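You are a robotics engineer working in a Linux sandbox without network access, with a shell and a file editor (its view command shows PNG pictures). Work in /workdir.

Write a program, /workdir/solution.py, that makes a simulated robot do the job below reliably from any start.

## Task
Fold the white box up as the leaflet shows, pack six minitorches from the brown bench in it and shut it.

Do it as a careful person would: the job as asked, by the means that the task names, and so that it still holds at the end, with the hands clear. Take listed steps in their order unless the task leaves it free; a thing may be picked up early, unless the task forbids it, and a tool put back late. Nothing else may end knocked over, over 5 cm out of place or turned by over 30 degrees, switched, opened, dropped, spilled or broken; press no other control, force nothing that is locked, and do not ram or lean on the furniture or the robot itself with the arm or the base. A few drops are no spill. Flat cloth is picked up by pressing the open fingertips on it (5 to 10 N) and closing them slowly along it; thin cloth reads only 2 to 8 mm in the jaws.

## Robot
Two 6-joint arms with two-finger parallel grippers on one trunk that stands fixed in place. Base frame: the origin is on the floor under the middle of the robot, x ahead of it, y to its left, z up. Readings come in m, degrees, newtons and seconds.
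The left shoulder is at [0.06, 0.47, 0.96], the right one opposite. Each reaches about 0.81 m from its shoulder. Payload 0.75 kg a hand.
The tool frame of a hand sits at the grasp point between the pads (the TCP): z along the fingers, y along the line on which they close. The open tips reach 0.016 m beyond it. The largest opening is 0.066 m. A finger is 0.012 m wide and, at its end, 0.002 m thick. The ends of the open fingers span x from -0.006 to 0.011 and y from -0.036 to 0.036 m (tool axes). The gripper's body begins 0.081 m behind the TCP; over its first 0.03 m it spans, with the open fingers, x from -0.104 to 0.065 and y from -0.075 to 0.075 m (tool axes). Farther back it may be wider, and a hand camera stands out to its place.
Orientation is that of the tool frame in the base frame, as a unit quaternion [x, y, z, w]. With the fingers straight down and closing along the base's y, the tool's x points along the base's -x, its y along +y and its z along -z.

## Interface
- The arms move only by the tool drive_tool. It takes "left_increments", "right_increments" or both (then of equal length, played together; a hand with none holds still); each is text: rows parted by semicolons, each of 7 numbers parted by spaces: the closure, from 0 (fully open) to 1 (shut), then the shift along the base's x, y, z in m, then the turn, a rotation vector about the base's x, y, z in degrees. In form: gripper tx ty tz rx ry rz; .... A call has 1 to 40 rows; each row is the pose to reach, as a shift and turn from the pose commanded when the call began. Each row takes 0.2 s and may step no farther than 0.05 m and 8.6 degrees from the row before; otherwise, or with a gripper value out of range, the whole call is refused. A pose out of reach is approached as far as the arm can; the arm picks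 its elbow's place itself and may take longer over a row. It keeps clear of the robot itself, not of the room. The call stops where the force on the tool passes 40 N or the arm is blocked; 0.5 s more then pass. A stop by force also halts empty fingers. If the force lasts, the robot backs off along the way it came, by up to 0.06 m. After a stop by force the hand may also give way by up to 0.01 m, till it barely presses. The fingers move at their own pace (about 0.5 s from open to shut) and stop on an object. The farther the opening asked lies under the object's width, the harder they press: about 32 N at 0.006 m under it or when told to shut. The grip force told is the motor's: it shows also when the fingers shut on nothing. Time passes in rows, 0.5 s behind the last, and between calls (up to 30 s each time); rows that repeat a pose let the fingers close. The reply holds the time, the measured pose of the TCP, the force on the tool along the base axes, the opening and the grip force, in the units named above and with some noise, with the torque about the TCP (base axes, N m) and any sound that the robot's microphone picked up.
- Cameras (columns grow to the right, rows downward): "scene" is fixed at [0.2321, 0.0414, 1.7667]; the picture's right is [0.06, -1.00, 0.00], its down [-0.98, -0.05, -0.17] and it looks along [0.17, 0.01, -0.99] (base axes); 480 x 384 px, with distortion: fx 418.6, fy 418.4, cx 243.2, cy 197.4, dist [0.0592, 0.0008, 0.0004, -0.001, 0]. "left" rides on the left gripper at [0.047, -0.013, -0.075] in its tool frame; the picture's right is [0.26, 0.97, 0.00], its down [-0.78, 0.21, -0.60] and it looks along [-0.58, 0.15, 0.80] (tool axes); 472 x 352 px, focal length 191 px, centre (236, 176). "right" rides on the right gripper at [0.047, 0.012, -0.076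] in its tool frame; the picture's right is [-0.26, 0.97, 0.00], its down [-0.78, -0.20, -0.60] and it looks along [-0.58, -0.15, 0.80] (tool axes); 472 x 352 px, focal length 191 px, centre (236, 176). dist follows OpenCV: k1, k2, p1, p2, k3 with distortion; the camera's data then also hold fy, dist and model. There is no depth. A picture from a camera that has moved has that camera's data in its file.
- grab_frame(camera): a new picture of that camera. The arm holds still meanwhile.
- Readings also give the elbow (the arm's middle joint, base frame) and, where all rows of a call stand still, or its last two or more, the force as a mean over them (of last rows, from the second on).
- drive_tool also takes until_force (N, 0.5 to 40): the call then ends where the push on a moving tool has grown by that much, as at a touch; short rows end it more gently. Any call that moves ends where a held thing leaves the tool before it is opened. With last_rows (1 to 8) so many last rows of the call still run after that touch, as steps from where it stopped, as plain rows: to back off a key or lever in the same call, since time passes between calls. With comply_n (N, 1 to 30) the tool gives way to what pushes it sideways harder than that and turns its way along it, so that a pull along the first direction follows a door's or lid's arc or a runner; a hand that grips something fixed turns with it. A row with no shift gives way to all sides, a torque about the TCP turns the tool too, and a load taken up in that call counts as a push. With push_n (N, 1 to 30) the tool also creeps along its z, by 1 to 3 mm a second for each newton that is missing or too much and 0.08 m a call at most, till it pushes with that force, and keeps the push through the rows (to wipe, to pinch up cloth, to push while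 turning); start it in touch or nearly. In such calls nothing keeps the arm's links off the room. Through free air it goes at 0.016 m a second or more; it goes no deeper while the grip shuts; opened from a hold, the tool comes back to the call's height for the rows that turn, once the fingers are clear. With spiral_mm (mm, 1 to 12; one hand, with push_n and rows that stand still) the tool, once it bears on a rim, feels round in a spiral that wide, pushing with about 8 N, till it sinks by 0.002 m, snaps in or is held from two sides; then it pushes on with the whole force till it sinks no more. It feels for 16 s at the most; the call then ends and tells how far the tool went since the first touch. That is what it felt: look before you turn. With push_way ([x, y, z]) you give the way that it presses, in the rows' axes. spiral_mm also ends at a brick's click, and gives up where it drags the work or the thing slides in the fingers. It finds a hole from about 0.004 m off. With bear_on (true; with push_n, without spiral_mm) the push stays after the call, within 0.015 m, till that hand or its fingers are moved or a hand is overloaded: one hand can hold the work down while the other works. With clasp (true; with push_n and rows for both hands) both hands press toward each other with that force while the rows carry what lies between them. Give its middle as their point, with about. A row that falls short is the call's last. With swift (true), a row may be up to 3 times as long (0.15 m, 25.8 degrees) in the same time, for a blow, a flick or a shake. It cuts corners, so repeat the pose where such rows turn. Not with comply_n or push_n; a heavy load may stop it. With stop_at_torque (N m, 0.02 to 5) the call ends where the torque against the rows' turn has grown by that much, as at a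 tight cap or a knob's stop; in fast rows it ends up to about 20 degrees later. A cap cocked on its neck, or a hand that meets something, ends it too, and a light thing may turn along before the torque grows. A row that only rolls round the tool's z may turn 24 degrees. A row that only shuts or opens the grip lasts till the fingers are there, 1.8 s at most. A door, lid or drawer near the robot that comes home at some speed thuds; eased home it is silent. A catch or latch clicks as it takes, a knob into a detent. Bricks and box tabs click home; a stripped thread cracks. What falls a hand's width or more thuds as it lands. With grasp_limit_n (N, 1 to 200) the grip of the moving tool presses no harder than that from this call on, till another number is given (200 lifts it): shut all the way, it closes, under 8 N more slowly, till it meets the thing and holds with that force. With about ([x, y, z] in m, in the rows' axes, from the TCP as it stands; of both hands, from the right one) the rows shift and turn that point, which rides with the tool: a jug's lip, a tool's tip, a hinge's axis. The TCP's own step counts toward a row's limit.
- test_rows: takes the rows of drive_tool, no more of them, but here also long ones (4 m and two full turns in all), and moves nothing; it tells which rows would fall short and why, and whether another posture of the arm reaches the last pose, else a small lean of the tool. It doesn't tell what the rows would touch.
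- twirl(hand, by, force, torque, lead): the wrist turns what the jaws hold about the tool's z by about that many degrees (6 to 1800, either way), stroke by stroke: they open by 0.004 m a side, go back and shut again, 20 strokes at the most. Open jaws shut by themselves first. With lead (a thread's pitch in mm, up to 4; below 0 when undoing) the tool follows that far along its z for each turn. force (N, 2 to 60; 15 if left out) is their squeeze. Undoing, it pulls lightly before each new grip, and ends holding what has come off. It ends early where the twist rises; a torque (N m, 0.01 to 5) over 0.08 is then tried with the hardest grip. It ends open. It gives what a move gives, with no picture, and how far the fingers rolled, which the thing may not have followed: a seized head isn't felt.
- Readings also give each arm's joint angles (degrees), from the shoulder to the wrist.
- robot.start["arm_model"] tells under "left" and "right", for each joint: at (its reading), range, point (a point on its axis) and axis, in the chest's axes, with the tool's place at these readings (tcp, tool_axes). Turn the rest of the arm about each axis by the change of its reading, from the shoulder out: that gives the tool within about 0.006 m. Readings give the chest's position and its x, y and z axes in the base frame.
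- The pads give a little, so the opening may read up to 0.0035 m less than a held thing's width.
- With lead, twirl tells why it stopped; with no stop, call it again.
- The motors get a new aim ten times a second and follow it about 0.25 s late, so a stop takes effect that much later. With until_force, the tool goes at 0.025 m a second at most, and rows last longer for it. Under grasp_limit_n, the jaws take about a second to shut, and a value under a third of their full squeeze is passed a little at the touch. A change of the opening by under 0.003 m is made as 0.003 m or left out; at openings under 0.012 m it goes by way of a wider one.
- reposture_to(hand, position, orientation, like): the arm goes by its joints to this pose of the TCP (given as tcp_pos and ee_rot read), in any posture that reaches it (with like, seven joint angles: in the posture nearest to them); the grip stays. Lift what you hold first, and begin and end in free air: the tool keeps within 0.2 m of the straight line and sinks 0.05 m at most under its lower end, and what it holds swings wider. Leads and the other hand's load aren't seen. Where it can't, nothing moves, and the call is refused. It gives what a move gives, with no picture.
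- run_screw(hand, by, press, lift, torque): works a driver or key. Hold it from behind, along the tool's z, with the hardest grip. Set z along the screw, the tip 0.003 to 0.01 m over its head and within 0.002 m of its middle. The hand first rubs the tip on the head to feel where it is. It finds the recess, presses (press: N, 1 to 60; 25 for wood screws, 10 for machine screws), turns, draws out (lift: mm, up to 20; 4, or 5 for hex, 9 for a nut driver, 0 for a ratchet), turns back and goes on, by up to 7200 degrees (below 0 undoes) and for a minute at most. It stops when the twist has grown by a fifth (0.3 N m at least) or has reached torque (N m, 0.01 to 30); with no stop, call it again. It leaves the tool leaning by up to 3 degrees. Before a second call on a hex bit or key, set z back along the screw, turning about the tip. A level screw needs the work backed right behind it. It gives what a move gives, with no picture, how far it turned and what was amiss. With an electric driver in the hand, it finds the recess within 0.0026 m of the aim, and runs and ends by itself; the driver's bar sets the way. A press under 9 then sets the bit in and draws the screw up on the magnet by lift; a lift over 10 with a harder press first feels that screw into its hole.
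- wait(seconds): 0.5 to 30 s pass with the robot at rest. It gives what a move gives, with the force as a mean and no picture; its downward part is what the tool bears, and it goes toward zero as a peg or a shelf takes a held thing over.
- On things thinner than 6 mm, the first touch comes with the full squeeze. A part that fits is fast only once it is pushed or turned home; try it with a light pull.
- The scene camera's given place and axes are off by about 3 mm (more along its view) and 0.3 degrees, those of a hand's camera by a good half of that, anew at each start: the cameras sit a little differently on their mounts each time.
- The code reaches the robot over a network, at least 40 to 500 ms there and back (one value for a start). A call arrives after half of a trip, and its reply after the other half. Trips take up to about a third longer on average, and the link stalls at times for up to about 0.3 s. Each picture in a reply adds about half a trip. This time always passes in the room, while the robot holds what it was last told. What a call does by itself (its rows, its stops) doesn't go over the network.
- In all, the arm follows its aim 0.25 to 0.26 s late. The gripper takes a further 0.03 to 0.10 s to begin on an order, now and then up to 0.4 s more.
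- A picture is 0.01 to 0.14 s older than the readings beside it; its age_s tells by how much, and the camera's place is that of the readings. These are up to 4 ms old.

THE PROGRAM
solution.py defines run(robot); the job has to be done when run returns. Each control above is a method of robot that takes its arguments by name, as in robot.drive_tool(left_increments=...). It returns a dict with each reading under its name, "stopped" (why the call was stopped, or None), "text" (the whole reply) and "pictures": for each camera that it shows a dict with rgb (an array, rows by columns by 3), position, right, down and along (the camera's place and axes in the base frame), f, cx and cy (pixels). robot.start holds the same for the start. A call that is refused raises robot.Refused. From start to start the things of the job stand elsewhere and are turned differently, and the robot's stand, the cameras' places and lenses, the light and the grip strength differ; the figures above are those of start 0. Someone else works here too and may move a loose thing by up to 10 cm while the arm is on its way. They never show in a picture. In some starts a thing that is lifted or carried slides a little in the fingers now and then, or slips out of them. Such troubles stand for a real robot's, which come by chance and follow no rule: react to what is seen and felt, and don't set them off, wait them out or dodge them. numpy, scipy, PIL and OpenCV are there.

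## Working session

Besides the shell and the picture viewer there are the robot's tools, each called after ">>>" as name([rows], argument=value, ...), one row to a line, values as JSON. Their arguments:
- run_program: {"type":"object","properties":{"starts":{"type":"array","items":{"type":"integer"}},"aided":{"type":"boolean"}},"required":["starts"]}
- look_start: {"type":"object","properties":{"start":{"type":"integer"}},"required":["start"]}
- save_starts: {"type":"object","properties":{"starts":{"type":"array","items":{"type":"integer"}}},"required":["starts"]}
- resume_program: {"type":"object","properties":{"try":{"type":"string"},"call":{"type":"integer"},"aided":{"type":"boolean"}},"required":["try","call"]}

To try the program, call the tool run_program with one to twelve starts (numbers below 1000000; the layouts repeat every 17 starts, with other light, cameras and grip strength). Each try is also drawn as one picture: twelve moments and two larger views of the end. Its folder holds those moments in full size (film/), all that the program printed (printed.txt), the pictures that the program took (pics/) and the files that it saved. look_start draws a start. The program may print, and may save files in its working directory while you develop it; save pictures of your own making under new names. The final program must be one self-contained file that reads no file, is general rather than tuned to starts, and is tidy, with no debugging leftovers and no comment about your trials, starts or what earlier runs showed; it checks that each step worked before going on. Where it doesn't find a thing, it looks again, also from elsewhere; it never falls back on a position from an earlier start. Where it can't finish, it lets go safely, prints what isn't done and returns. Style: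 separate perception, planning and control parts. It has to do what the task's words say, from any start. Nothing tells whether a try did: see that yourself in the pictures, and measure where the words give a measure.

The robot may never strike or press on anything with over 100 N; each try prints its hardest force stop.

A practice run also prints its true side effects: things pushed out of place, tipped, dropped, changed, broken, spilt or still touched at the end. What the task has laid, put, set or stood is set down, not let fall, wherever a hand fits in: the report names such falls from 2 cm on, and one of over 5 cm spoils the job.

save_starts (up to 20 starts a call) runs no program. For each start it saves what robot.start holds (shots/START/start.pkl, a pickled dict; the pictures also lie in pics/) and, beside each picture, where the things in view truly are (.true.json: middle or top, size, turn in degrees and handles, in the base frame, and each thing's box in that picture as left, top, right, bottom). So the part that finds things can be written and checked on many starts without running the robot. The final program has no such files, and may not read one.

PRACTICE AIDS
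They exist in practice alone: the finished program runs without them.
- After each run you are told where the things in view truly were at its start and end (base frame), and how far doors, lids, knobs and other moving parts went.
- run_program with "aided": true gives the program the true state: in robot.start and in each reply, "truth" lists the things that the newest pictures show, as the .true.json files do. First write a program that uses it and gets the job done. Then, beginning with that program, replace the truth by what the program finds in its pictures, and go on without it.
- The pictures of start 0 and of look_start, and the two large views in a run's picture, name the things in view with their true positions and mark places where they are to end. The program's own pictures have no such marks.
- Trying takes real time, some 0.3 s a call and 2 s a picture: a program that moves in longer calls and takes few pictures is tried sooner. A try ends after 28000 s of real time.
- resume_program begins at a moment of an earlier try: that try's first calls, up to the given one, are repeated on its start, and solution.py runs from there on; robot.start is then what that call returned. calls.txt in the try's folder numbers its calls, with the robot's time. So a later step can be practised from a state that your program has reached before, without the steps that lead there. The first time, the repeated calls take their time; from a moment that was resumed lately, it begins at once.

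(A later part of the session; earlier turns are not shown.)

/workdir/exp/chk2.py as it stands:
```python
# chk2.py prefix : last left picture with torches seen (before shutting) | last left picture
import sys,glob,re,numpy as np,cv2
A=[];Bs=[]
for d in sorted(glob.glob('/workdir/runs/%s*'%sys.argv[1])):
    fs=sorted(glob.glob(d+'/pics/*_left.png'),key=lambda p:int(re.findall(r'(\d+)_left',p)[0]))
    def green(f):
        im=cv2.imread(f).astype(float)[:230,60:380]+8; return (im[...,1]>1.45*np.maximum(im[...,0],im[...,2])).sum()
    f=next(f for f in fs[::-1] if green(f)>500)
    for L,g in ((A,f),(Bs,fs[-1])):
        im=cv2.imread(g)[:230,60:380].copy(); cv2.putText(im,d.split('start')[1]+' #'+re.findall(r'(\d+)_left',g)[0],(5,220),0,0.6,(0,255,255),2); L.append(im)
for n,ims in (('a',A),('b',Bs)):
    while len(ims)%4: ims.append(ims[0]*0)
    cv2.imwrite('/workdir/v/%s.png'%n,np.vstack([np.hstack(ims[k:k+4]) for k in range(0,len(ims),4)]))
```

View /workdir/v/a.png

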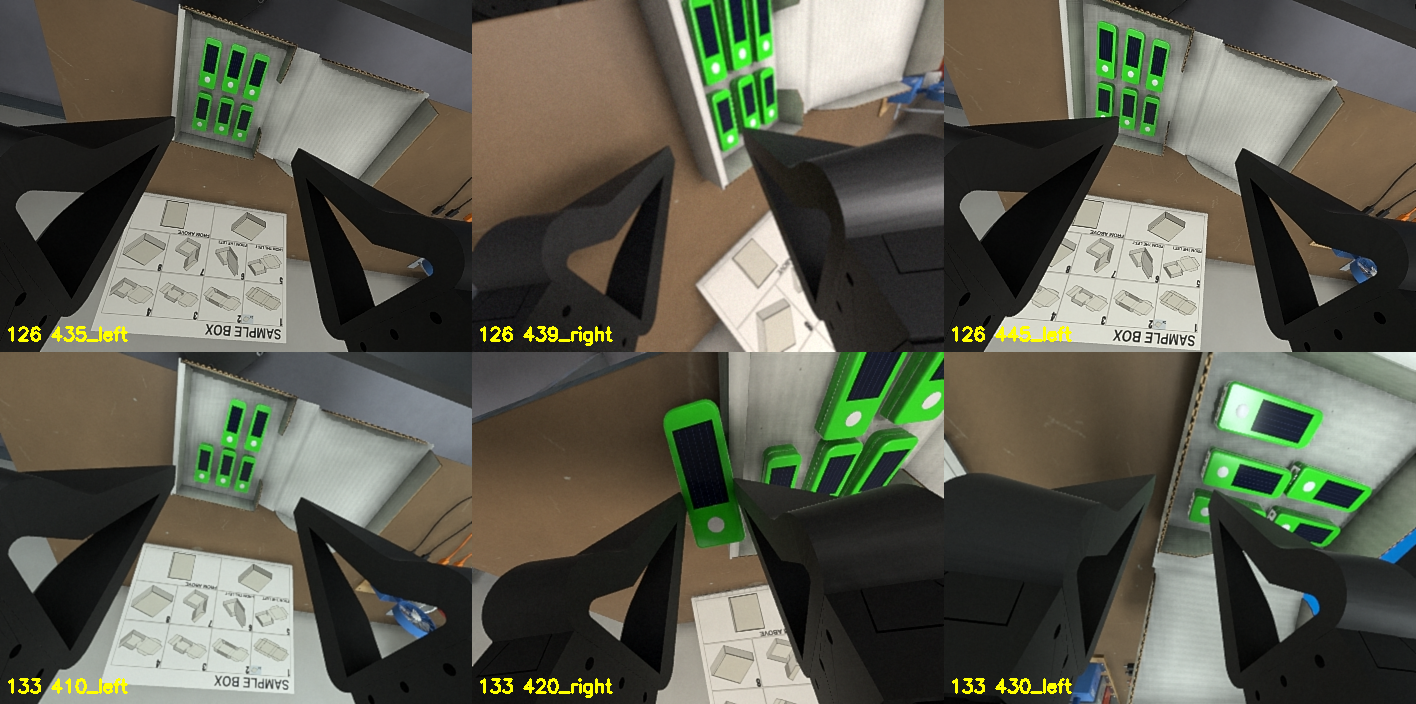

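>>> run_program(starts=[136,137,138,139,140,141,142,143,144,145,146,147], aided=false)

```text
start 136: the program ran to its end; ended at 1180 s after 425 calls; force stops 0; side effects: none; picture: runs/083_start136/film.png
truly, at the start (base frame, m): white box middle [0.453, 0.084, 0.741], turned 4.0 degrees; minitorch middle [0.413, -0.22, 0.749], turned 10.0 degrees; white box inside top [0.453, 0.086, 0.743], turned 4.0 degrees; minitorch middle [0.619, -0.194, 0.749], turned 16.0 degrees; minitorch middle [0.356, -0.164, 0.749], turned -7.0 degrees; minitorch middle [0.314, -0.24, 0.749], turned 4.0 degrees; minitorch middle [0.605, -0.136, 0.749], turned -3.0 degrees; minitorch middle [0.457, -0.165, 0.749], turned -4.0 degrees; white box left side middle [0.328, 0.075, 0.741], turned to 0.0 degrees (shut 90.0, open 0.0); white box left back ear middle [0.32, 0.185, 0.741], turned to 0.0 degrees (shut 90.0, open 0.0); white box left front ear middle [0.337, -0.037, 0.741], turned to -0.0 degrees (shut 90.0, open 0.0); white box back wall middle [0.445, 0.195, 0.741], turned to -0.0 degrees (shut 90.0, open 0.0); white box front wall middle [0.462, -0.026, 0.741], turned to -0.0 degrees (shut 90.0, open 0.0); white box wall top middle [0.464, -0.054, 0.741], turned to -0.0 degrees (shut 90.0, open 0.0); white box inner wall middle [0.466, -0.08, 0.741], turned to -0.0 degrees (shut 90.0, open 0.0); white box left lid wing middle [0.321, 0.294, 0.741], turned to 0.0 degrees (shut 90.0, open 0.0)
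truly, at the end (base frame, m): white box middle [0.335, 0.122, 0.741], turned 0.0 degrees; white box inside top [0.335, 0.123, 0.743], turned 0.0 degrees; white box back wall middle [0.334, 0.209, 0.766], turned to 87.4 degrees (shut 90.0, open 0.0)
truly, parts that move: white box left side turns from 90 (shut) to 0 (open) degrees: 0 at the start, 0 to 114.4 on the way, 89.5 at the end; white box left back ear turns from 90 (shut) to 0 (open) degrees: 0 at the start, 0 to 159.9 on the way, 89.5 at the end; white box left front ear turns from 90 (shut) to 0 (open) degrees: -0 at the start, -0.3 to 140.1 on the way, 89.6 at the end; white box back wall turns from 90 (shut) to 0 (open) degrees: -0 at the start, -0.4 to 90.6 on the way, 87.4 at the end; white box front wall turns from 90 (shut) to 0 (open) degrees: -0 at the start, -1 to 91.7 on the way, 89.4 at the end; white box wall top turns from 90 (shut) to 0 (open) degrees: -0 at the start, -0.2 to 95.8 on the way, 87 at the end; white box inner wall turns from 90 (shut) to 0 (open) degrees: -0 at the start, -0 to 108.9 on the way, 92.2 at the end; white box left lid wing turns from 90 (shut) to 0 (open) degrees: 0 at the start, -0.1 to 157.5 on the way, 89.5 at the end
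The box is folded, packed and shut.

start 137: the program ran to its end; ended at 1385 s after 443 calls; force stops 0; side effects: none; picture: runs/083_start137/film.png
truly, at the start (base frame, m): white box middle [0.425, 0.078, 0.741], turned -12.0 degrees; minitorch middle [0.328, -0.228, 0.749], turned 5.0 degrees; white box inside top [0.426, 0.08, 0.743], turned -12.0 degrees; minitorch middle [0.326, -0.166, 0.749], turned 0.0 degrees; minitorch middle [0.461, -0.165, 0.749], turned -4.0 degrees; minitorch middle [0.57, -0.227, 0.749], turned 2.0 degrees; minitorch middle [0.554, -0.138, 0.749], turned 1.0 degrees; minitorch middle [0.464, -0.225, 0.749], turned 1.0 degrees; white box left side middle [0.303, 0.105, 0.741], turned to 0.0 degrees (shut 90.0, open 0.0); white box left front ear middle [0.279, -0.005, 0.741], turned to -0.0 degrees (shut 90.0, open 0.0); white box left back ear middle [0.326, 0.213, 0.741], turned to 0.0 degrees (shut 90.0, open 0.0); white box front wall middle [0.402, -0.03, 0.741], turned to -0.0 degrees (shut 90.0, open 0.0); white box back wall middle [0.449, 0.186, 0.741], turned to -0.0 degrees (shut 90.0, open 0.0); white box wall top middle [0.396, -0.057, 0.741], turned to -0.0 degrees (shut 90.0, open 0.0); white box inner wall middle [0.39, -0.083, 0.741], turned to -0.0 degrees (shut 90.0, open 0.0); white box right side middle [0.548, 0.051, 0.741], turned to 0.0 degrees (shut 90.0, open 0.0)
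truly, at the end (base frame, m): white box middle [0.338, 0.121, 0.741], turned 0.0 degrees; white box inside top [0.338, 0.123, 0.743], turned 0.0 degrees; black plug middle [0.492, 0.68, 0.746], turned -90.0 degrees; white box back wall middle [0.338, 0.209, 0.766], turned to 87.7 degrees (shut 90.0, open 0.0)
truly, parts that move: white box left side turns from 90 (shut) to 0 (open) degrees: 0 at the start, 0 to 115.8 on the way, 89.5 at the end; white box left front ear turns from 90 (shut) to 0 (open) degrees: -0 at the start, -0.4 to 139.2 on the way, 89.6 at the end; white box left back ear turns from 90 (shut) to 0 (open) degrees: 0 at the start, 0 to 160.1 on the way, 91.5 at the end; white box front wall turns from 90 (shut) to 0 (open) degrees: -0 at the start, -0.9 to 91.7 on the way, 89.4 at the end; white box back wall turns from 90 (shut) to 0 (open) degrees: -0 at the start, -0.3 to 90.6 on the way, 87.7 at the end; white box wall top turns from 90 (shut) to 0 (open) degrees: -0 at the start, -0.2 to 96.9 on the way, 85.9 at the end; white box inner wall turns from 90 (shut) to 0 (open) degrees: -0 at the start, -0 to 109 on the way, 93.2 at the end; white box right side turns from 90 (shut) to 0 (open) degrees: 0 at the start, 0 to 116.3 on the way, 89.5 at the end
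The box is folded, packed and shut.

start 138: the program ran to its end; ended at 1116 s after 423 calls; force stops 0; side effects: none; picture: runs/083_start138/film.png
truly, at the start (base frame, m): white box middle [0.447, 0.198, 0.741], turned -2.0 degrees; minitorch middle [0.416, -0.129, 0.749], turned -12.0 degrees; white box inside top [0.447, 0.2, 0.743], turned -2.0 degrees; minitorch middle [0.45, -0.045, 0.749], turned -4.0 degrees; minitorch middle [0.311, -0.116, 0.749], turned -16.0 degrees; minitorch middle [0.36, -0.059, 0.749], turned -1.0 degrees; minitorch middle [0.548, -0.069, 0.749], turned 5.0 degrees; minitorch middle [0.606, -0.141, 0.749], turned -22.0 degrees; white box left front ear middle [0.317, 0.091, 0.741], turned to -0.0 degrees (shut 90.0, open 0.0); white box left side middle [0.322, 0.203, 0.741], turned to 0.0 degrees (shut 90.0, open 0.0); white box front wall middle [0.443, 0.087, 0.741], turned to -0.0 degrees (shut 90.0, open 0.0); white box wall top middle [0.442, 0.06, 0.741], turned to -0.0 degrees (shut 90.0, open 0.0); white box inner wall middle [0.441, 0.033, 0.741], turned to -0.0 degrees (shut 90.0, open 0.0); white box left back ear middle [0.326, 0.313, 0.741], turned to 0.0 degrees (shut 90.0, open 0.0); white box back wall middle [0.452, 0.309, 0.741], turned to -0.0 degrees (shut 90.0, open 0.0); white box right front ear middle [0.568, 0.081, 0.741], turned to -0.0 degrees (shut 90.0, open 0.0)
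truly, at the end (base frame, m): white box inside top [0.338, 0.123, 0.743], turned 0.0 degrees; white box back wall middle [0.338, 0.208, 0.766], turned to 90.5 degrees (shut 90.0, open 0.0)
truly, parts that move: white box left front ear turns from 90 (shut) to 0 (open) degrees: -0 at the start, -0 to 139.4 on the way, 89.6 at the end; white box left side turns from 90 (shut) to 0 (open) degrees: 0 at the start, 0 to 116.7 on the way, 89.5 at the end; white box front wall turns from 90 (shut) to 0 (open) degrees: -0 at the start, -1.1 to 91.6 on the way, 89.4 at the end; white box wall top turns from 90 (shut) to 0 (open) degrees: -0 at the start, -0.2 to 96.8 on the way, 86.2 at the end; white box inner wall turns from 90 (shut) to 0 (open) degrees: -0 at the start, -0 to 109.2 on the way, 93 at the end; white box left back ear turns from 90 (shut) to 0 (open) degrees: 0 at the start, 0 to 160.5 on the way, 93.3 at the end; white box back wall turns from 90 (shut) to 0 (open) degrees: -0 at the start, -0.6 to 90.6 on the way, 90.5 at the end; white box right front ear turns from 90 (shut) to 0 (open) degrees: -0 at the start, -0.7 to 140 on the way, 89.6 at the end
The box is folded, packed and shut.

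start 139: the program ran to its end; ended at 1151 s after 428 calls; force stops 0; side effects: none; picture: runs/083_start139/film.png
truly, at the start (base frame, m): white box middle [0.459, 0.229, 0.741], turned 20.0 degrees; minitorch middle [0.586, 0.016, 0.749], turned 21.0 degrees; white box inside top [0.458, 0.231, 0.743], turned 20.0 degrees; minitorch middle [0.451, -0.039, 0.749], turned -2.0 degrees; minitorch middle [0.349, -0.066, 0.749], turned -33.0 degrees; minitorch middle [0.308, 0.018, 0.749], turned 11.0 degrees; minitorch middle [0.435, -0.143, 0.749], turned 19.0 degrees; minitorch middle [0.593, -0.092, 0.749], turned 11.0 degrees; white box left side middle [0.341, 0.186, 0.741], turned to 0.0 degrees (shut 90.0, open 0.0); white box left front ear middle [0.38, 0.08, 0.741], turned to -0.0 degrees (shut 90.0, open 0.0); white box left back ear middle [0.303, 0.289, 0.741], turned to 0.0 degrees (shut 90.0, open 0.0); white box front wall middle [0.498, 0.126, 0.741], turned to -0.0 degrees (shut 90.0, open 0.0); white box wall top middle [0.507, 0.1, 0.741], turned to -0.0 degrees (shut 90.0, open 0.0); white box back wall middle [0.421, 0.333, 0.741], turned to -0.0 degrees (shut 90.0, open 0.0); white box inner wall middle [0.516, 0.075, 0.741], turned to -0.0 degrees (shut 90.0, open 0.0); white box left lid wing middle [0.274, 0.395, 0.741], turned to 0.0 degrees (shut 90.0, open 0.0)
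truly, at the end (base frame, m): white box inside top [0.336, 0.121, 0.743], turned -1.0 degrees; white box back wall middle [0.338, 0.207, 0.766], turned to 87.5 degrees (shut 90.0, open 0.0)
truly, parts that move: white box left side turns from 90 (shut) to 0 (open) degrees: 0 at the start, 0 to 121.7 on the way, 89.5 at the end; white box left front ear turns from 90 (shut) to 0 (open) degrees: -0 at the start, -0 to 139.8 on the way, 89.6 at the end; white box left back ear turns from 90 (shut) to 0 (open) degrees: 0 at the start, 0 to 159.9 on the way, 90.1 at the end; white box front wall turns from 90 (shut) to 0 (open) degrees: -0 at the start, -0.8 to 91.6 on the way, 89.4 at the end; white box wall top turns from 90 (shut) to 0 (open) degrees: -0 at the start, -0.2 to 97.5 on the way, 86.5 at the end; white box back wall turns from 90 (shut) to 0 (open) degrees: -0 at the start, -0.4 to 90.6 on the way, 87.5 at the end; white box inner wall turns from 90 (shut) to 0 (open) degrees: -0 at the start, -0 to 108.9 on the way, 92.7 at the end; white box left lid wing turns from 90 (shut) to 0 (open) degrees: 0 at the start, 0 to 152.3 on the way, 87.8 at the end
The box is folded, packed and shut.

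start 140: the program ran to its end; ended at 1187 s after 440 calls; force stops 0; side effects: none; picture: runs/083_start140/film.png
truly, at the start (base frame, m): white box middle [0.458, 0.152, 0.741], turned 6.0 degrees; minitorch middle [0.648, -0.13, 0.749], turned 22.0 degrees; white box inside top [0.458, 0.154, 0.743], turned 6.0 degrees; minitorch middle [0.314, -0.108, 0.749], turned 1.0 degrees; minitorch middle [0.398, -0.164, 0.749], turned -12.0 degrees; minitorch middle [0.405, -0.231, 0.749], turned -4.0 degrees; minitorch middle [0.409, -0.098, 0.749], turned -7.0 degrees; minitorch middle [0.497, -0.166, 0.749], turned -7.0 degrees; white box left side middle [0.333, 0.139, 0.741], turned to 0.0 degrees (shut 90.0, open 0.0); white box left front ear middle [0.344, 0.028, 0.741], turned to -0.0 degrees (shut 90.0, open 0.0); white box left back ear middle [0.322, 0.249, 0.741], turned to 0.0 degrees (shut 90.0, open 0.0); white box front wall middle [0.469, 0.042, 0.741], turned to -0.0 degrees (shut 90.0, open 0.0); white box wall top middle [0.472, 0.015, 0.741], turned to -0.0 degrees (shut 90.0, open 0.0); white box inner wall middle [0.475, -0.012, 0.741], turned to -0.0 degrees (shut 90.0, open 0.0); white box back wall middle [0.447, 0.262, 0.741], turned to -0.0 degrees (shut 90.0, open 0.0); white box right side middle [0.583, 0.165, 0.741], turned to 0.0 degrees (shut 90.0, open 0.0)
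truly, at the end (base frame, m): white box middle [0.334, 0.126, 0.741], turned -1.0 degrees; white box inside top [0.334, 0.128, 0.743], turned -1.0 degrees; black plug middle [0.492, 0.68, 0.746], turned -90.0 degrees; white box back wall middle [0.335, 0.214, 0.766], turned to 87.6 degrees (shut 90.0, open 0.0)
truly, parts that move: white box left side turns from 90 (shut) to 0 (open) degrees: 0 at the start, 0 to 115.8 on the way, 89.5 at the end; white box left front ear turns from 90 (shut) to 0 (open) degrees: -0 at the start, -0 to 139.7 on the way, 89.6 at the end; white box left back ear turns from 90 (shut) to 0 (open) degrees: 0 at the start, 0 to 160.6 on the way, 90.9 at the end; white box front wall turns from 90 (shut) to 0 (open) degrees: -0 at the start, -1.5 to 91.6 on the way, 89.4 at the end; white box wall top turns from 90 (shut) to 0 (open) degrees: -0 at the start, -0.2 to 97.8 on the way, 87 at the end; white box inner wall turns from 90 (shut) to 0 (open) degrees: -0 at the start, -0 to 108.2 on the way, 92.2 at the end; white box back wall turns from 90 (shut) to 0 (open) degrees: -0 at the start, -0.5 to 90.6 on the way, 87.6 at the end; white box right side turns from 90 (shut) to 0 (open) degrees: 0 at the start, 0 to 125.4 on the way, 89.5 at the end
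The box is folded, packed and shut.

start 141: the program ran to its end; ended at 1096 s after 431 calls; force stops 0; side effects: none; picture: runs/083_start141/film.png
truly, at the start (base frame, m): white box middle [0.492, 0.245, 0.741], turned -20.0 degrees; minitorch middle [0.541, 0.003, 0.749], turned 2.0 degrees; white box inside top [0.493, 0.246, 0.743], turned -20.0 degrees; minitorch middle [0.641, -0.084, 0.749], turned 27.0 degrees; minitorch middle [0.382, -0.16, 0.749], turned 14.0 degrees; minitorch middle [0.535, -0.083, 0.749], turned 31.0 degrees; minitorch middle [0.493, -0.17, 0.749], turned -2.0 degrees; minitorch middle [0.373, -0.078, 0.749], turned -11.0 degrees; white box left front ear middle [0.336, 0.182, 0.741], turned to -0.0 degrees (shut 90.0, open 0.0); white box front wall middle [0.454, 0.141, 0.741], turned to -0.0 degrees (shut 90.0, open 0.0); white box wall top middle [0.445, 0.115, 0.741], turned to -0.0 degrees (shut 90.0, open 0.0); white box left side middle [0.374, 0.288, 0.741], turned to 0.0 degrees (shut 90.0, open 0.0); white box inner wall middle [0.436, 0.09, 0.741], turned to -0.0 degrees (shut 90.0, open 0.0); white box left back ear middle [0.412, 0.391, 0.741], turned to 0.0 degrees (shut 90.0, open 0.0); white box right front ear middle [0.572, 0.096, 0.741], turned to -0.0 degrees (shut 90.0, open 0.0); white box back wall middle [0.53, 0.349, 0.741], turned to -0.0 degrees (shut 90.0, open 0.0)
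truly, at the end (base frame, m): white box middle [0.335, 0.119, 0.741], turned -1.0 degrees; white box inside top [0.335, 0.121, 0.743], turned -1.0 degrees; white box back wall middle [0.336, 0.207, 0.766], turned to 87.5 degrees (shut 90.0, open 0.0)
truly, parts that move: white box left front ear turns from 90 (shut) to 0 (open) degrees: -0 at the start, -0.5 to 140.4 on the way, 89.6 at the end; white box front wall turns from 90 (shut) to 0 (open) degrees: -0 at the start, -2.1 to 91.6 on the way, 89.4 at the end; white box wall top turns from 90 (shut) to 0 (open) degrees: -0 at the start, -0.2 to 96.4 on the way, 86.4 at the end; white box left side turns from 90 (shut) to 0 (open) degrees: 0 at the start, 0 to 117 on the way, 89.5 at the end; white box inner wall turns from 90 (shut) to 0 (open) degrees: -0 at the start, -0 to 108.3 on the way, 92.7 at the end; white box left back ear turns from 90 (shut) to 0 (open) degrees: 0 at the start, 0 to 161 on the way, 90.6 at the end; white box right front ear turns from 90 (shut) to 0 (open) degrees: -0 at the start, -0.4 to 140.8 on the way, 89.6 at the end; white box back wall turns from 90 (shut) to 0 (open) degrees: -0 at the start, -0.5 to 90.6 on the way, 87.5 at the end
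The box is folded, packed and shut.

start 142: the program ran to its end; ended at 1121 s after 422 calls; force stops 0; side effects: none; picture: runs/083_start142/film.png
truly, at the start (base frame, m): white box middle [0.413, 0.16, 0.741], turned 14.0 degrees; minitorch middle [0.306, -0.113, 0.749], turned 7.0 degrees; white box inside top [0.413, 0.162, 0.743], turned 14.0 degrees; minitorch middle [0.457, -0.189, 0.749], turned -4.0 degrees; minitorch middle [0.467, -0.099, 0.749], turned -6.0 degrees; minitorch middle [0.568, -0.158, 0.749], turned 15.0 degrees; minitorch middle [0.607, -0.085, 0.749], turned 6.0 degrees; minitorch middle [0.346, -0.174, 0.749], turned 18.0 degrees; white box left front ear middle [0.318, 0.021, 0.741], turned to -0.0 degrees (shut 90.0, open 0.0); white box left side middle [0.291, 0.13, 0.741], turned to 0.0 degrees (shut 90.0, open 0.0); white box front wall middle [0.44, 0.053, 0.741], turned to -0.0 degrees (shut 90.0, open 0.0); white box wall top middle [0.446, 0.026, 0.741], turned to -0.0 degrees (shut 90.0, open 0.0); white box inner wall middle [0.453, 0.0, 0.741], turned to -0.0 degrees (shut 90.0, open 0.0); white box left back ear middle [0.265, 0.237, 0.741], turned to 0.0 degrees (shut 90.0, open 0.0); white box back wall middle [0.386, 0.268, 0.741], turned to -0.0 degrees (shut 90.0, open 0.0); white box right front ear middle [0.562, 0.081, 0.741], turned to -0.0 degrees (shut 90.0, open 0.0)
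truly, at the end (base frame, m): white box middle [0.335, 0.125, 0.741], turned 0.0 degrees; white box inside top [0.335, 0.126, 0.743], turned 0.0 degrees; white box back wall middle [0.335, 0.212, 0.766], turned to 87.5 degrees (shut 90.0, open 0.0); black plug middle [0.491, 0.73, 0.746], turned -90.0 degrees
truly, parts that move: white box left front ear turns from 90 (shut) to 0 (open) degrees: -0 at the start, -0 to 140.3 on the way, 89.6 at the end; white box left side turns from 90 (shut) to 0 (open) degrees: 0 at the start, 0 to 117.7 on the way, 89.5 at the end; white box front wall turns from 90 (shut) to 0 (open) degrees: -0 at the start, -0.7 to 91.6 on the way, 89.4 at the end; white box wall top turns from 90 (shut) to 0 (open) degrees: -0 at the start, -0.2 to 97.5 on the way, 87 at the end; white box inner wall turns from 90 (shut) to 0 (open) degrees: -0 at the start, -0 to 109.5 on the way, 92.2 at the end; white box left back ear turns from 90 (shut) to 0 (open) degrees: 0 at the start, 0 to 160.4 on the way, 90.5 at the end; white box back wall turns from 90 (shut) to 0 (open) degrees: -0 at the start, -0.2 to 90.6 on the way, 87.5 at the end; white box right front ear turns from 90 (shut) to 0 (open) degrees: -0 at the start, -0.2 to 140.2 on the way, 89.6 at the end
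A mishap (shut the box): the box is not seen where it was.
The box is folded, packed and shut.

start 143: the program ran to its end; ended at 1068 s after 417 calls; force stops 0; side effects: none; picture: runs/083_start143/film.png
truly, at the start (base frame, m): white box middle [0.4, 0.202, 0.741], turned -13.0 degrees; minitorch middle [0.35, -0.117, 0.749], turned 9.0 degrees; white box inside top [0.4, 0.203, 0.743], turned -13.0 degrees; minitorch middle [0.563, -0.014, 0.749], turned 2.0 degrees; minitorch middle [0.567, -0.07, 0.749], turned 5.0 degrees; minitorch middle [0.319, -0.021, 0.749], turned 3.0 degrees; minitorch middle [0.436, -0.062, 0.749], turned 3.0 degrees; minitorch middle [0.468, -0.15, 0.749], turned 1.0 degrees; white box left side middle [0.277, 0.23, 0.741], turned to 0.0 degrees (shut 90.0, open 0.0); white box front wall middle [0.375, 0.094, 0.741], turned to -0.0 degrees (shut 90.0, open 0.0); white box back wall middle [0.425, 0.31, 0.741], turned to -0.0 degrees (shut 90.0, open 0.0); white box wall top middle [0.369, 0.067, 0.741], turned to -0.0 degrees (shut 90.0, open 0.0); white box left front ear middle [0.253, 0.12, 0.741], turned to -0.0 degrees (shut 90.0, open 0.0); white box left back ear middle [0.302, 0.337, 0.741], turned to 0.0 degrees (shut 90.0, open 0.0); white box right side middle [0.523, 0.174, 0.741], turned to 0.0 degrees (shut 90.0, open 0.0); white box inner wall middle [0.363, 0.041, 0.741], turned to -0.0 degrees (shut 90.0, open 0.0)
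truly, at the end (base frame, m): white box middle [0.339, 0.124, 0.741], turned -1.0 degrees; white box inside top [0.339, 0.125, 0.743], turned -1.0 degrees; white box back wall middle [0.34, 0.211, 0.766], turned to 87.4 degrees (shut 90.0, open 0.0)
truly, parts that move: white box left side turns from 90 (shut) to 0 (open) degrees: 0 at the start, 0 to 116.4 on the way, 89.5 at the end; white box front wall turns from 90 (shut) to 0 (open) degrees: -0 at the start, -2.1 to 91.6 on the way, 89.4 at the end; white box back wall turns from 90 (shut) to 0 (open) degrees: -0 at the start, -0.4 to 90.6 on the way, 87.4 at the end; white box wall top turns from 90 (shut) to 0 (open) degrees: -0 at the start, -0.2 to 97.7 on the way, 86.6 at the end; white box left front ear turns from 90 (shut) to 0 (open) degrees: -0 at the start, -0.4 to 139.1 on the way, 89.6 at the end; white box left back ear turns from 90 (shut) to 0 (open) degrees: 0 at the start, 0 to 160.6 on the way, 89.7 at the end; white box right side turns from 90 (shut) to 0 (open) degrees: 0 at the start, 0 to 127.6 on the way, 89.6 at the end; white box inner wall turns from 90 (shut) to 0 (open) degrees: -0 at the start, -0 to 108.8 on the way, 92.5 at the end
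The box is folded, packed and shut.

start 144: the program ran to its end; ended at 1118 s after 441 calls; force stops 0; side effects: none; picture: runs/083_start144/film.png
truly, at the start (base frame, m): white box middle [0.447, 0.112, 0.741], turned 9.0 degrees; minitorch middle [0.315, -0.227, 0.749], turned -3.0 degrees; white box inside top [0.447, 0.113, 0.743], turned 9.0 degrees; minitorch middle [0.605, -0.206, 0.749], turned -24.0 degrees; minitorch middle [0.589, -0.129, 0.749], turned -2.0 degrees; minitorch middle [0.439, -0.246, 0.749], turned 16.0 degrees; minitorch middle [0.467, -0.144, 0.749], turned -22.0 degrees; minitorch middle [0.323, -0.162, 0.749], turned 8.0 degrees; white box left side middle [0.323, 0.091, 0.741], turned to 0.0 degrees (shut 90.0, open 0.0); white box left front ear middle [0.342, -0.02, 0.741], turned to -0.0 degrees (shut 90.0, open 0.0); white box left back ear middle [0.305, 0.2, 0.741], turned to 0.0 degrees (shut 90.0, open 0.0); white box front wall middle [0.465, 0.002, 0.741], turned to -0.0 degrees (shut 90.0, open 0.0); white box back wall middle [0.429, 0.221, 0.741], turned to -0.0 degrees (shut 90.0, open 0.0); white box wall top middle [0.47, -0.025, 0.741], turned to -0.0 degrees (shut 90.0, open 0.0); white box inner wall middle [0.474, -0.051, 0.741], turned to -0.0 degrees (shut 90.0, open 0.0); white box left lid wing middle [0.297, 0.31, 0.741], turned to 0.0 degrees (shut 90.0, open 0.0)
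truly, at the end (base frame, m): white box middle [0.336, 0.115, 0.741], turned 0.0 degrees; white box inside top [0.336, 0.117, 0.743], turned 0.0 degrees; white box back wall middle [0.336, 0.202, 0.766], turned to 90.5 degrees (shut 90.0, open 0.0)
truly, parts that move: white box left side turns from 90 (shut) to 0 (open) degrees: 0 at the start, 0 to 117 on the way, 89.5 at the end; white box left front ear turns from 90 (shut) to 0 (open) degrees: -0 at the start, -0 to 140 on the way, 89.6 at the end; white box left back ear turns from 90 (shut) to 0 (open) degrees: 0 at the start, 0 to 160.7 on the way, 93.1 at the end; white box front wall turns from 90 (shut) to 0 (open) degrees: -0 at the start, -0.3 to 91.6 on the way, 89.4 at the end; white box back wall turns from 90 (shut) to 0 (open) degrees: -0 at the start, -0.2 to 90.6 on the way, 90.5 at the end; white box wall top turns from 90 (shut) to 0 (open) degrees: -0 at the start, -0.2 to 97.6 on the way, 85.3 at the end; white box inner wall turns from 90 (shut) to 0 (open) degrees: -0 at the start, -0 to 108.7 on the way, 93.8 at the end; white box left lid wing turns from 90 (shut) to 0 (open) degrees: 0 at the start, 0 to 155.2 on the way, 88.8 at the end
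The box is folded, packed and shut.

start 145: the program ran to its end; ended at 1116 s after 419 calls; force stops 0; side effects: none; picture: runs/083_start145/film.png
truly, at the start (base frame, m): white box middle [0.363, 0.215, 0.741], turned 1.0 degrees; minitorch middle [0.407, -0.172, 0.749], turned 22.0 degrees; white box inside top [0.363, 0.217, 0.743], turned 1.0 degrees; minitorch middle [0.414, -0.083, 0.749], turned 14.0 degrees; minitorch middle [0.29, -0.018, 0.749], turned 13.0 degrees; minitorch middle [0.515, -0.169, 0.749], turned 2.0 degrees; minitorch middle [0.303, -0.121, 0.749], turned -11.0 degrees; minitorch middle [0.53, -0.027, 0.749], turned 30.0 degrees; white box inner wall middle [0.365, 0.05, 0.741], turned to -0.0 degrees (shut 90.0, open 0.0); white box left front ear middle [0.239, 0.101, 0.741], turned to -0.0 degrees (shut 90.0, open 0.0); white box wall top middle [0.365, 0.077, 0.741], turned to -0.0 degrees (shut 90.0, open 0.0); white box left side middle [0.237, 0.213, 0.741], turned to 0.0 degrees (shut 90.0, open 0.0); white box front wall middle [0.365, 0.104, 0.741], turned to -0.0 degrees (shut 90.0, open 0.0); white box right front ear middle [0.49, 0.104, 0.741], turned to -0.0 degrees (shut 90.0, open 0.0); white box left back ear middle [0.236, 0.323, 0.741], turned to 0.0 degrees (shut 90.0, open 0.0); white box back wall middle [0.361, 0.326, 0.741], turned to -0.0 degrees (shut 90.0, open 0.0)
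truly, at the end (base frame, m): white box middle [0.339, 0.121, 0.741], turned 0.0 degrees; white box inside top [0.339, 0.122, 0.743], turned 0.0 degrees; black plug middle [0.442, 0.73, 0.746], turned -90.0 degrees; white box back wall middle [0.34, 0.208, 0.766], turned to 87.4 degrees (shut 90.0, open 0.0)
truly, parts that move: white box inner wall turns from 90 (shut) to 0 (open) degrees: -0 at the start, -0 to 109.2 on the way, 92.4 at the end; white box left front ear turns from 90 (shut) to 0 (open) degrees: -0 at the start, -0.3 to 139.9 on the way, 89.6 at the end; white box wall top turns from 90 (shut) to 0 (open) degrees: -0 at the start, -0.2 to 96 on the way, 86.8 at the end; white box left side turns from 90 (shut) to 0 (open) degrees: 0 at the start, 0 to 120.8 on the way, 89.5 at the end; white box front wall turns from 90 (shut) to 0 (open) degrees: -0 at the start, -1.4 to 91.6 on the way, 89.4 at the end; white box right front ear turns from 90 (shut) to 0 (open) degrees: -0 at the start, -0.6 to 140.2 on the way, 89.6 at the end; white box left back ear turns from 90 (shut) to 0 (open) degrees: 0 at the start, 0 to 159.8 on the way, 89.9 at the end; white box back wall turns from 90 (shut) to 0 (open) degrees: -0 at the start, -0.4 to 90.5 on the way, 87.4 at the end
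The box is folded, packed and shut.

start 146: the program ran to its end; ended at 1156 s after 413 calls; force stops 0; side effects: none; picture: runs/083_start146/film.png
truly, at the start (base frame, m): white box middle [0.441, 0.169, 0.741], turned -2.0 degrees; minitorch middle [0.594, -0.131, 0.749], turned -19.0 degrees; white box inside top [0.441, 0.171, 0.743], turned -2.0 degrees; minitorch middle [0.325, -0.145, 0.749], turned 14.0 degrees; minitorch middle [0.563, -0.066, 0.749], turned -7.0 degrees; minitorch middle [0.319, -0.052, 0.749], turned 4.0 degrees; minitorch middle [0.415, -0.059, 0.749], turned -1.0 degrees; minitorch middle [0.457, -0.12, 0.749], turned 10.0 degrees; white box left side middle [0.316, 0.174, 0.741], turned to 0.0 degrees (shut 90.0, open 0.0); white box left front ear middle [0.311, 0.062, 0.741], turned to -0.0 degrees (shut 90.0, open 0.0); white box left back ear middle [0.32, 0.284, 0.741], turned to 0.0 degrees (shut 90.0, open 0.0); white box front wall middle [0.437, 0.058, 0.741], turned to -0.0 degrees (shut 90.0, open 0.0); white box wall top middle [0.436, 0.031, 0.741], turned to -0.0 degrees (shut 90.0, open 0.0); white box back wall middle [0.446, 0.28, 0.741], turned to -0.0 degrees (shut 90.0, open 0.0); white box inner wall middle [0.435, 0.004, 0.741], turned to -0.0 degrees (shut 90.0, open 0.0); white box left lid wing middle [0.335, 0.393, 0.741], turned to 0.0 degrees (shut 90.0, open 0.0)
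truly, at the end (base frame, m): white box inside top [0.34, 0.123, 0.743], turned 0.0 degrees; white box back wall middle [0.34, 0.208, 0.766], turned to 90.4 degrees (shut 90.0, open 0.0)
truly, parts that move: white box left side turns from 90 (shut) to 0 (open) degrees: 0 at the start, 0 to 121.2 on the way, 89.5 at the end; white box left front ear turns from 90 (shut) to 0 (open) degrees: -0 at the start, -0.2 to 139.6 on the way, 89.6 at the end; white box left back ear turns from 90 (shut) to 0 (open) degrees: 0 at the start, 0 to 160.4 on the way, 93 at the end; white box front wall turns from 90 (shut) to 0 (open) degrees: -0 at the start, -0.8 to 91.5 on the way, 89.4 at the end; white box wall top turns from 90 (shut) to 0 (open) degrees: -0 at the start, -0.2 to 97.3 on the way, 85.2 at the end; white box back wall turns from 90 (shut) to 0 (open) degrees: -0 at the start, -0.2 to 90.6 on the way, 90.4 at the end; white box inner wall turns from 90 (shut) to 0 (open) degrees: -0 at the start, -0 to 108.7 on the way, 93.9 at the end; white box left lid wing turns from 90 (shut) to 0 (open) degrees: 0 at the start, 0 to 151.8 on the way, 87.8 at the end
A torch has slipped out of the left hand.
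The box is folded, packed and shut.

start 147: the program ran to its end; ended at 1084 s after 423 calls; force stops 0; side effects: none; picture: runs/083_start147/film.png
truly, at the start (base frame, m): white box middle [0.45, 0.154, 0.741], turned 29.0 degrees; minitorch middle [0.326, -0.193, 0.749], turned 17.0 degrees; white box inside top [0.449, 0.156, 0.743], turned 29.0 degrees; minitorch middle [0.612, -0.125, 0.749], turned 14.0 degrees; minitorch middle [0.458, -0.098, 0.749], turned -7.0 degrees; minitorch middle [0.347, -0.08, 0.749], turned -14.0 degrees; minitorch middle [0.539, -0.238, 0.749], turned 18.0 degrees; minitorch middle [0.42, -0.189, 0.749], turned -1.0 degrees; white box left side middle [0.339, 0.094, 0.741], turned to 0.0 degrees (shut 90.0, open 0.0); white box left back ear middle [0.287, 0.191, 0.742], turned to 0.0 degrees (shut 90.0, open 0.0); white box left front ear middle [0.393, -0.005, 0.742], turned to -0.0 degrees (shut 90.0, open 0.0); white box back wall middle [0.397, 0.251, 0.741], turned to 0.0 degrees (shut 90.0, open 0.0); white box left lid wing middle [0.243, 0.291, 0.741], turned to 0.0 degrees (shut 90.0, open 0.0); white box front wall middle [0.503, 0.057, 0.742], turned to -0.0 degrees (shut 90.0, open 0.0); white box wall top middle [0.516, 0.033, 0.742], turned to -0.0 degrees (shut 90.0, open 0.0); white box inner wall middle [0.529, 0.009, 0.742], turned to -0.0 degrees (shut 90.0, open 0.0)
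truly, at the end (base frame, m): white box middle [0.339, 0.12, 0.741], turned -1.0 degrees; white box inside top [0.339, 0.122, 0.743], turned -1.0 degrees; white box back wall middle [0.34, 0.208, 0.766], turned to 87.5 degrees (shut 90.0, open 0.0)
truly, parts that move: white box left side turns from 90 (shut) to 0 (open) degrees: 0 at the start, 0 to 123 on the way, 89.5 at the end; white box left back ear turns from 90 (shut) to 0 (open) degrees: 0 at the start, 0 to 160.7 on the way, 90.6 at the end; white box left front ear turns from 90 (shut) to 0 (open) degrees: -0 at the start, -0.2 to 139.6 on the way, 89.6 at the end; white box back wall turns from 90 (shut) to 0 (open) degrees: 0 at the start, -0.4 to 90.6 on the way, 87.5 at the end; white box left lid wing turns from 90 (shut) to 0 (open) degrees: 0 at the start, -0.5 to 158.2 on the way, 88.5 at the end; white box front wall turns from 90 (shut) to 0 (open) degrees: -0 at the start, -1 to 91.4 on the way, 89.4 at the end; white box wall top turns from 90 (shut) to 0 (open) degrees: -0 at the start, -0.2 to 97.5 on the way, 87.7 at the end; white box inner wall turns from 90 (shut) to 0 (open) degrees: -0 at the start, -0 to 108.6 on the way, 91.5 at the end
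The box is folded, packed and shut.
```

```bash
cd /workdir; python3 exp/chk2.py 083_; python3 - <<'E'
import cv2,numpy as np,glob,re
r=[]
for d in ('137','138','144','146'):
    f=sorted(glob.glob(f'/workdir/runs/083_start{d}/pics/*_right.png'),key=lambda p:int(re.findall(r'(\d+)_right',p)[0]))[-1]
    im=cv2.resize(cv2.imread(f)[:200,100:400],None,fx=2,fy=2,interpolation=cv2.INTER_CUBIC); cv2.putText(im,d,(5,390),0,0.8,(0,255,255),2); r.append(im)
cv2.imwrite('/workdir/v/c.png',np.vstack([np.hstack(r[:2]),np.hstack(r[2:])]))
E
```

```text
(no output)
```

View /workdir/v/a.png

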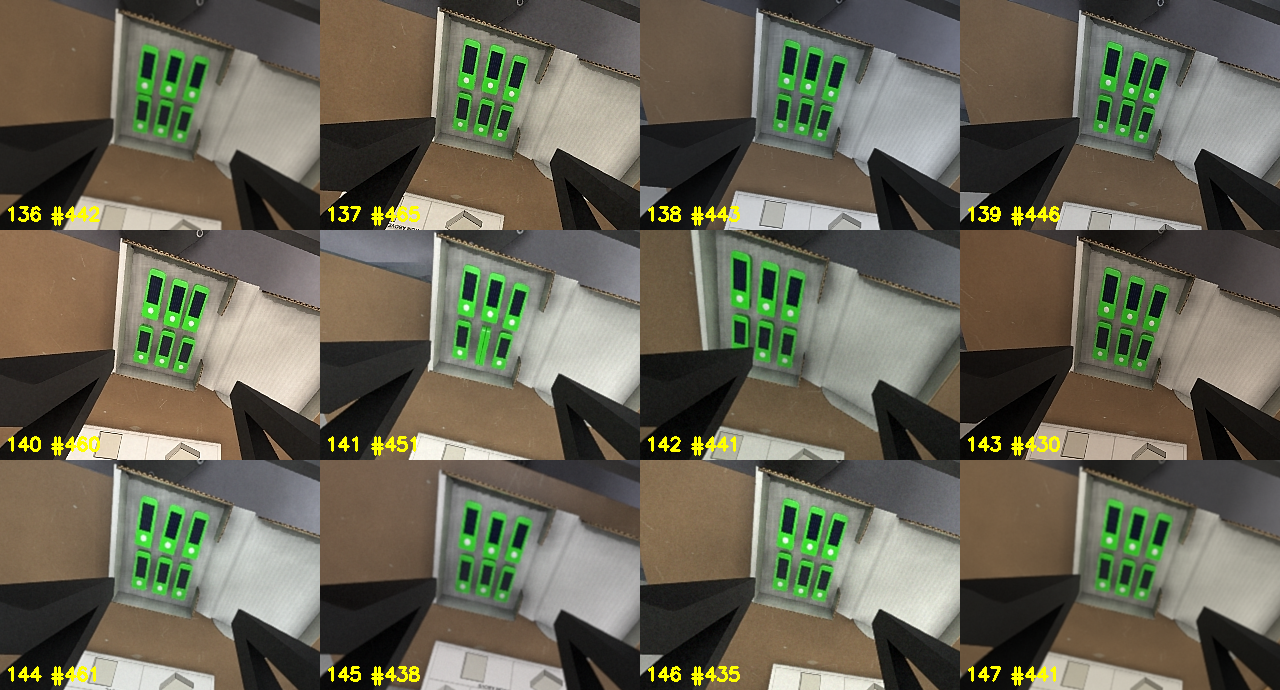

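View /workdir/v/b.png

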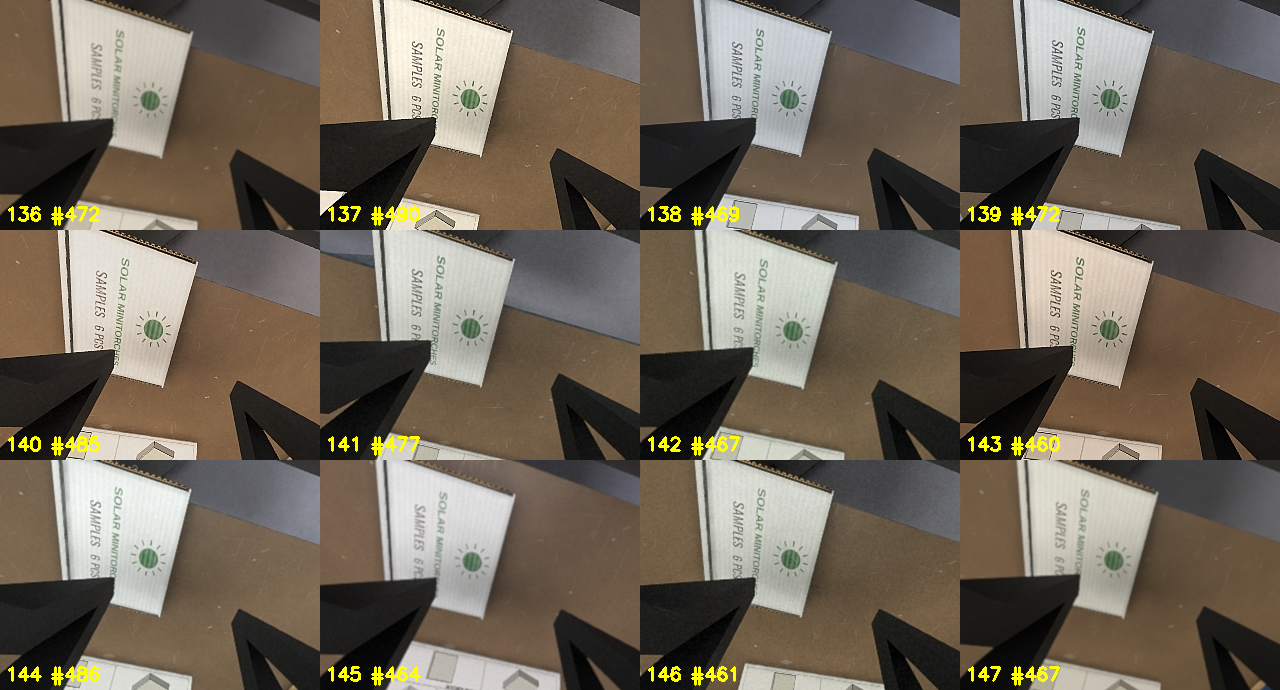

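View /workdir/v/c.png

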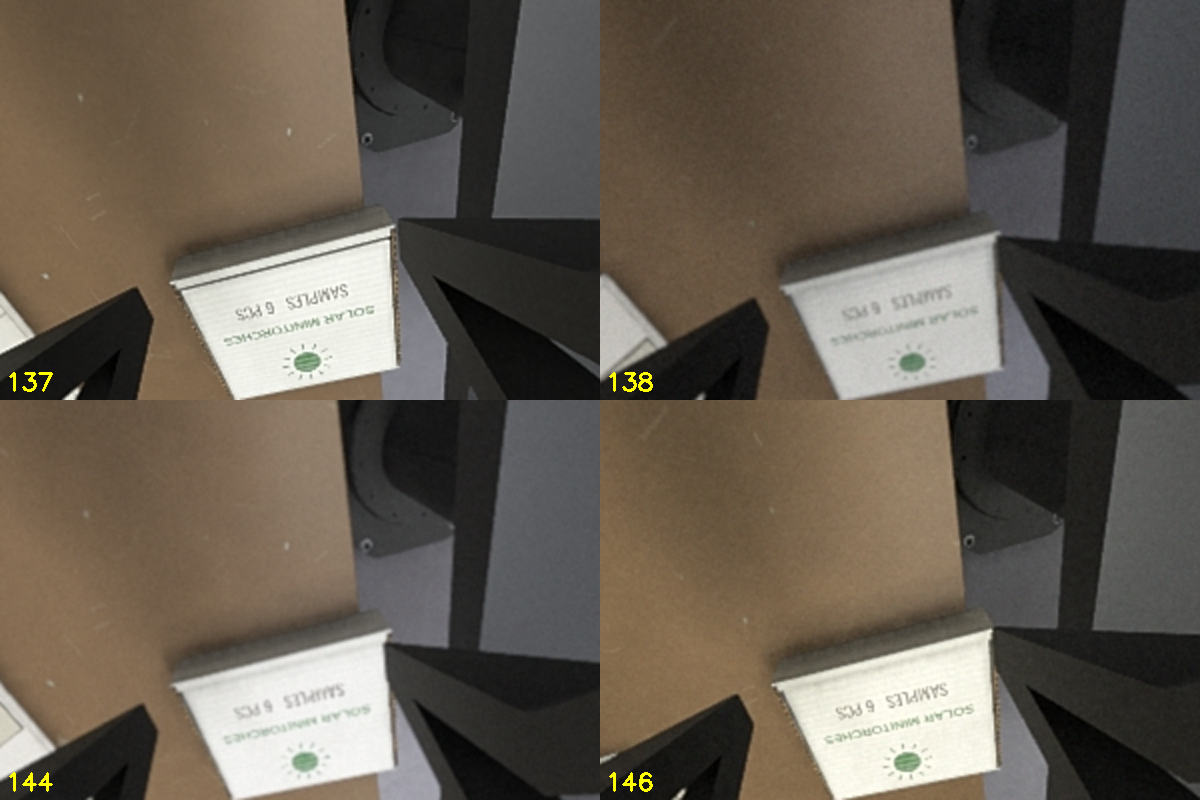

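```bash
cd /workdir && cmp solution.py runs/083_start136/solution.py && echo same && wc -l solution.py && ls runs/083_start141 && cat runs/083_start141/printed.txt | head -80 && ls runs/083_start141/pics | wc -l
```

```text
same
2320 solution.py
calls.txt
film
film.png
pics
printed.txt
solution.py
The box is folded, packed and shut.
188
```

```bash
cd /workdir && cat exp/chk2.py; ls runs/083_start141/pics | grep png | tr '\n' ' '; ls runs/083_start141/film
```

```text
# chk2.py prefix : last left picture with torches seen (before shutting) | last left picture
import sys,glob,re,numpy as np,cv2
A=[];Bs=[]
for d in sorted(glob.glob('/workdir/runs/%s*'%sys.argv[1])):
    fs=sorted(glob.glob(d+'/pics/*_left.png'),key=lambda p:int(re.findall(r'(\d+)_left',p)[0]))
    def green(f):
        im=cv2.imread(f).astype(float)[:230,60:380]+8; return (im[...,1]>1.45*np.maximum(im[...,0],im[...,2])).sum()
    f=next(f for f in fs[::-1] if green(f)>500)
    for L,g in ((A,f),(Bs,fs[-1])):
        im=cv2.imread(g)[:230,60:380].copy(); cv2.putText(im,d.split('start')[1]+' #'+re.findall(r'(\d+)_left',g)[0],(5,220),0,0.6,(0,255,255),2); L.append(im)
for n,ims in (('a',A),('b',Bs)):
    while len(ims)%4: ims.append(ims[0]*0)
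    cv2.imwrite('/workdir/v/%s.png'%n,np.vstack([np.hstack(ims[k:k+4]) for k in range(0,len(ims),4)]))
000_left.png 000_right.png 000_scene.png 003_scene.png 006_right.png 010_left.png 013_scene.png 015_left.png 018_scene.png 020_left.png 032_left.png 042_left.png 056_left.png 059_left.png 070_left.png 080_left.png 090_left.png 102_left.png 103_left.png 106_right.png 109_left.png 120_left.png 122_right.png 125_left.png 135_left.png 137_right.png 139_left.png 140_left.png 151_left.png 154_right.png 156_left.png 165_left.png 167_scene.png 169_left.png 171_scene.png 173_left.png 187_right.png 190_left.png 192_left.png 215_left.png 217_right.png 229_left.png 232_right.png 235_left.png 250_left.png 252_right.png 256_left.png 271_left.png 273_right.png 276_left.png 289_left.png 291_left.png 293_scene.png 295_left.png 301_left.png 307_left.png 309_scene.png 311_left.png 317_left.png 323_left.png 325_scene.png 327_right.png 339_left.png 342_scene.png 344_left.png 351_left.png 353_scene.png 355_left.png 361_left.png 368_left.png 370_scene.png 372_right.png 378_right.png 385_left.png 387_scene.png 389_right.png 399_left.png 401_scene.png 403_left.png 409_left.png 416_left.png 418_scene.png 420_right.png 431_left.png 433_scene.png 435_left.png 441_left.png 447_left.png 449_left.png 451_left.png 454_right.png 470_left.png 473_right.png 477_left.png 00_0s.png
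01_34s.png
02_78s.png
03_139s.png
04_204s.png
05_331s.png
06_443s.png
07_648s.png
08_739s.png
09_832s.png
10_943s.png
11_1096s.png
```

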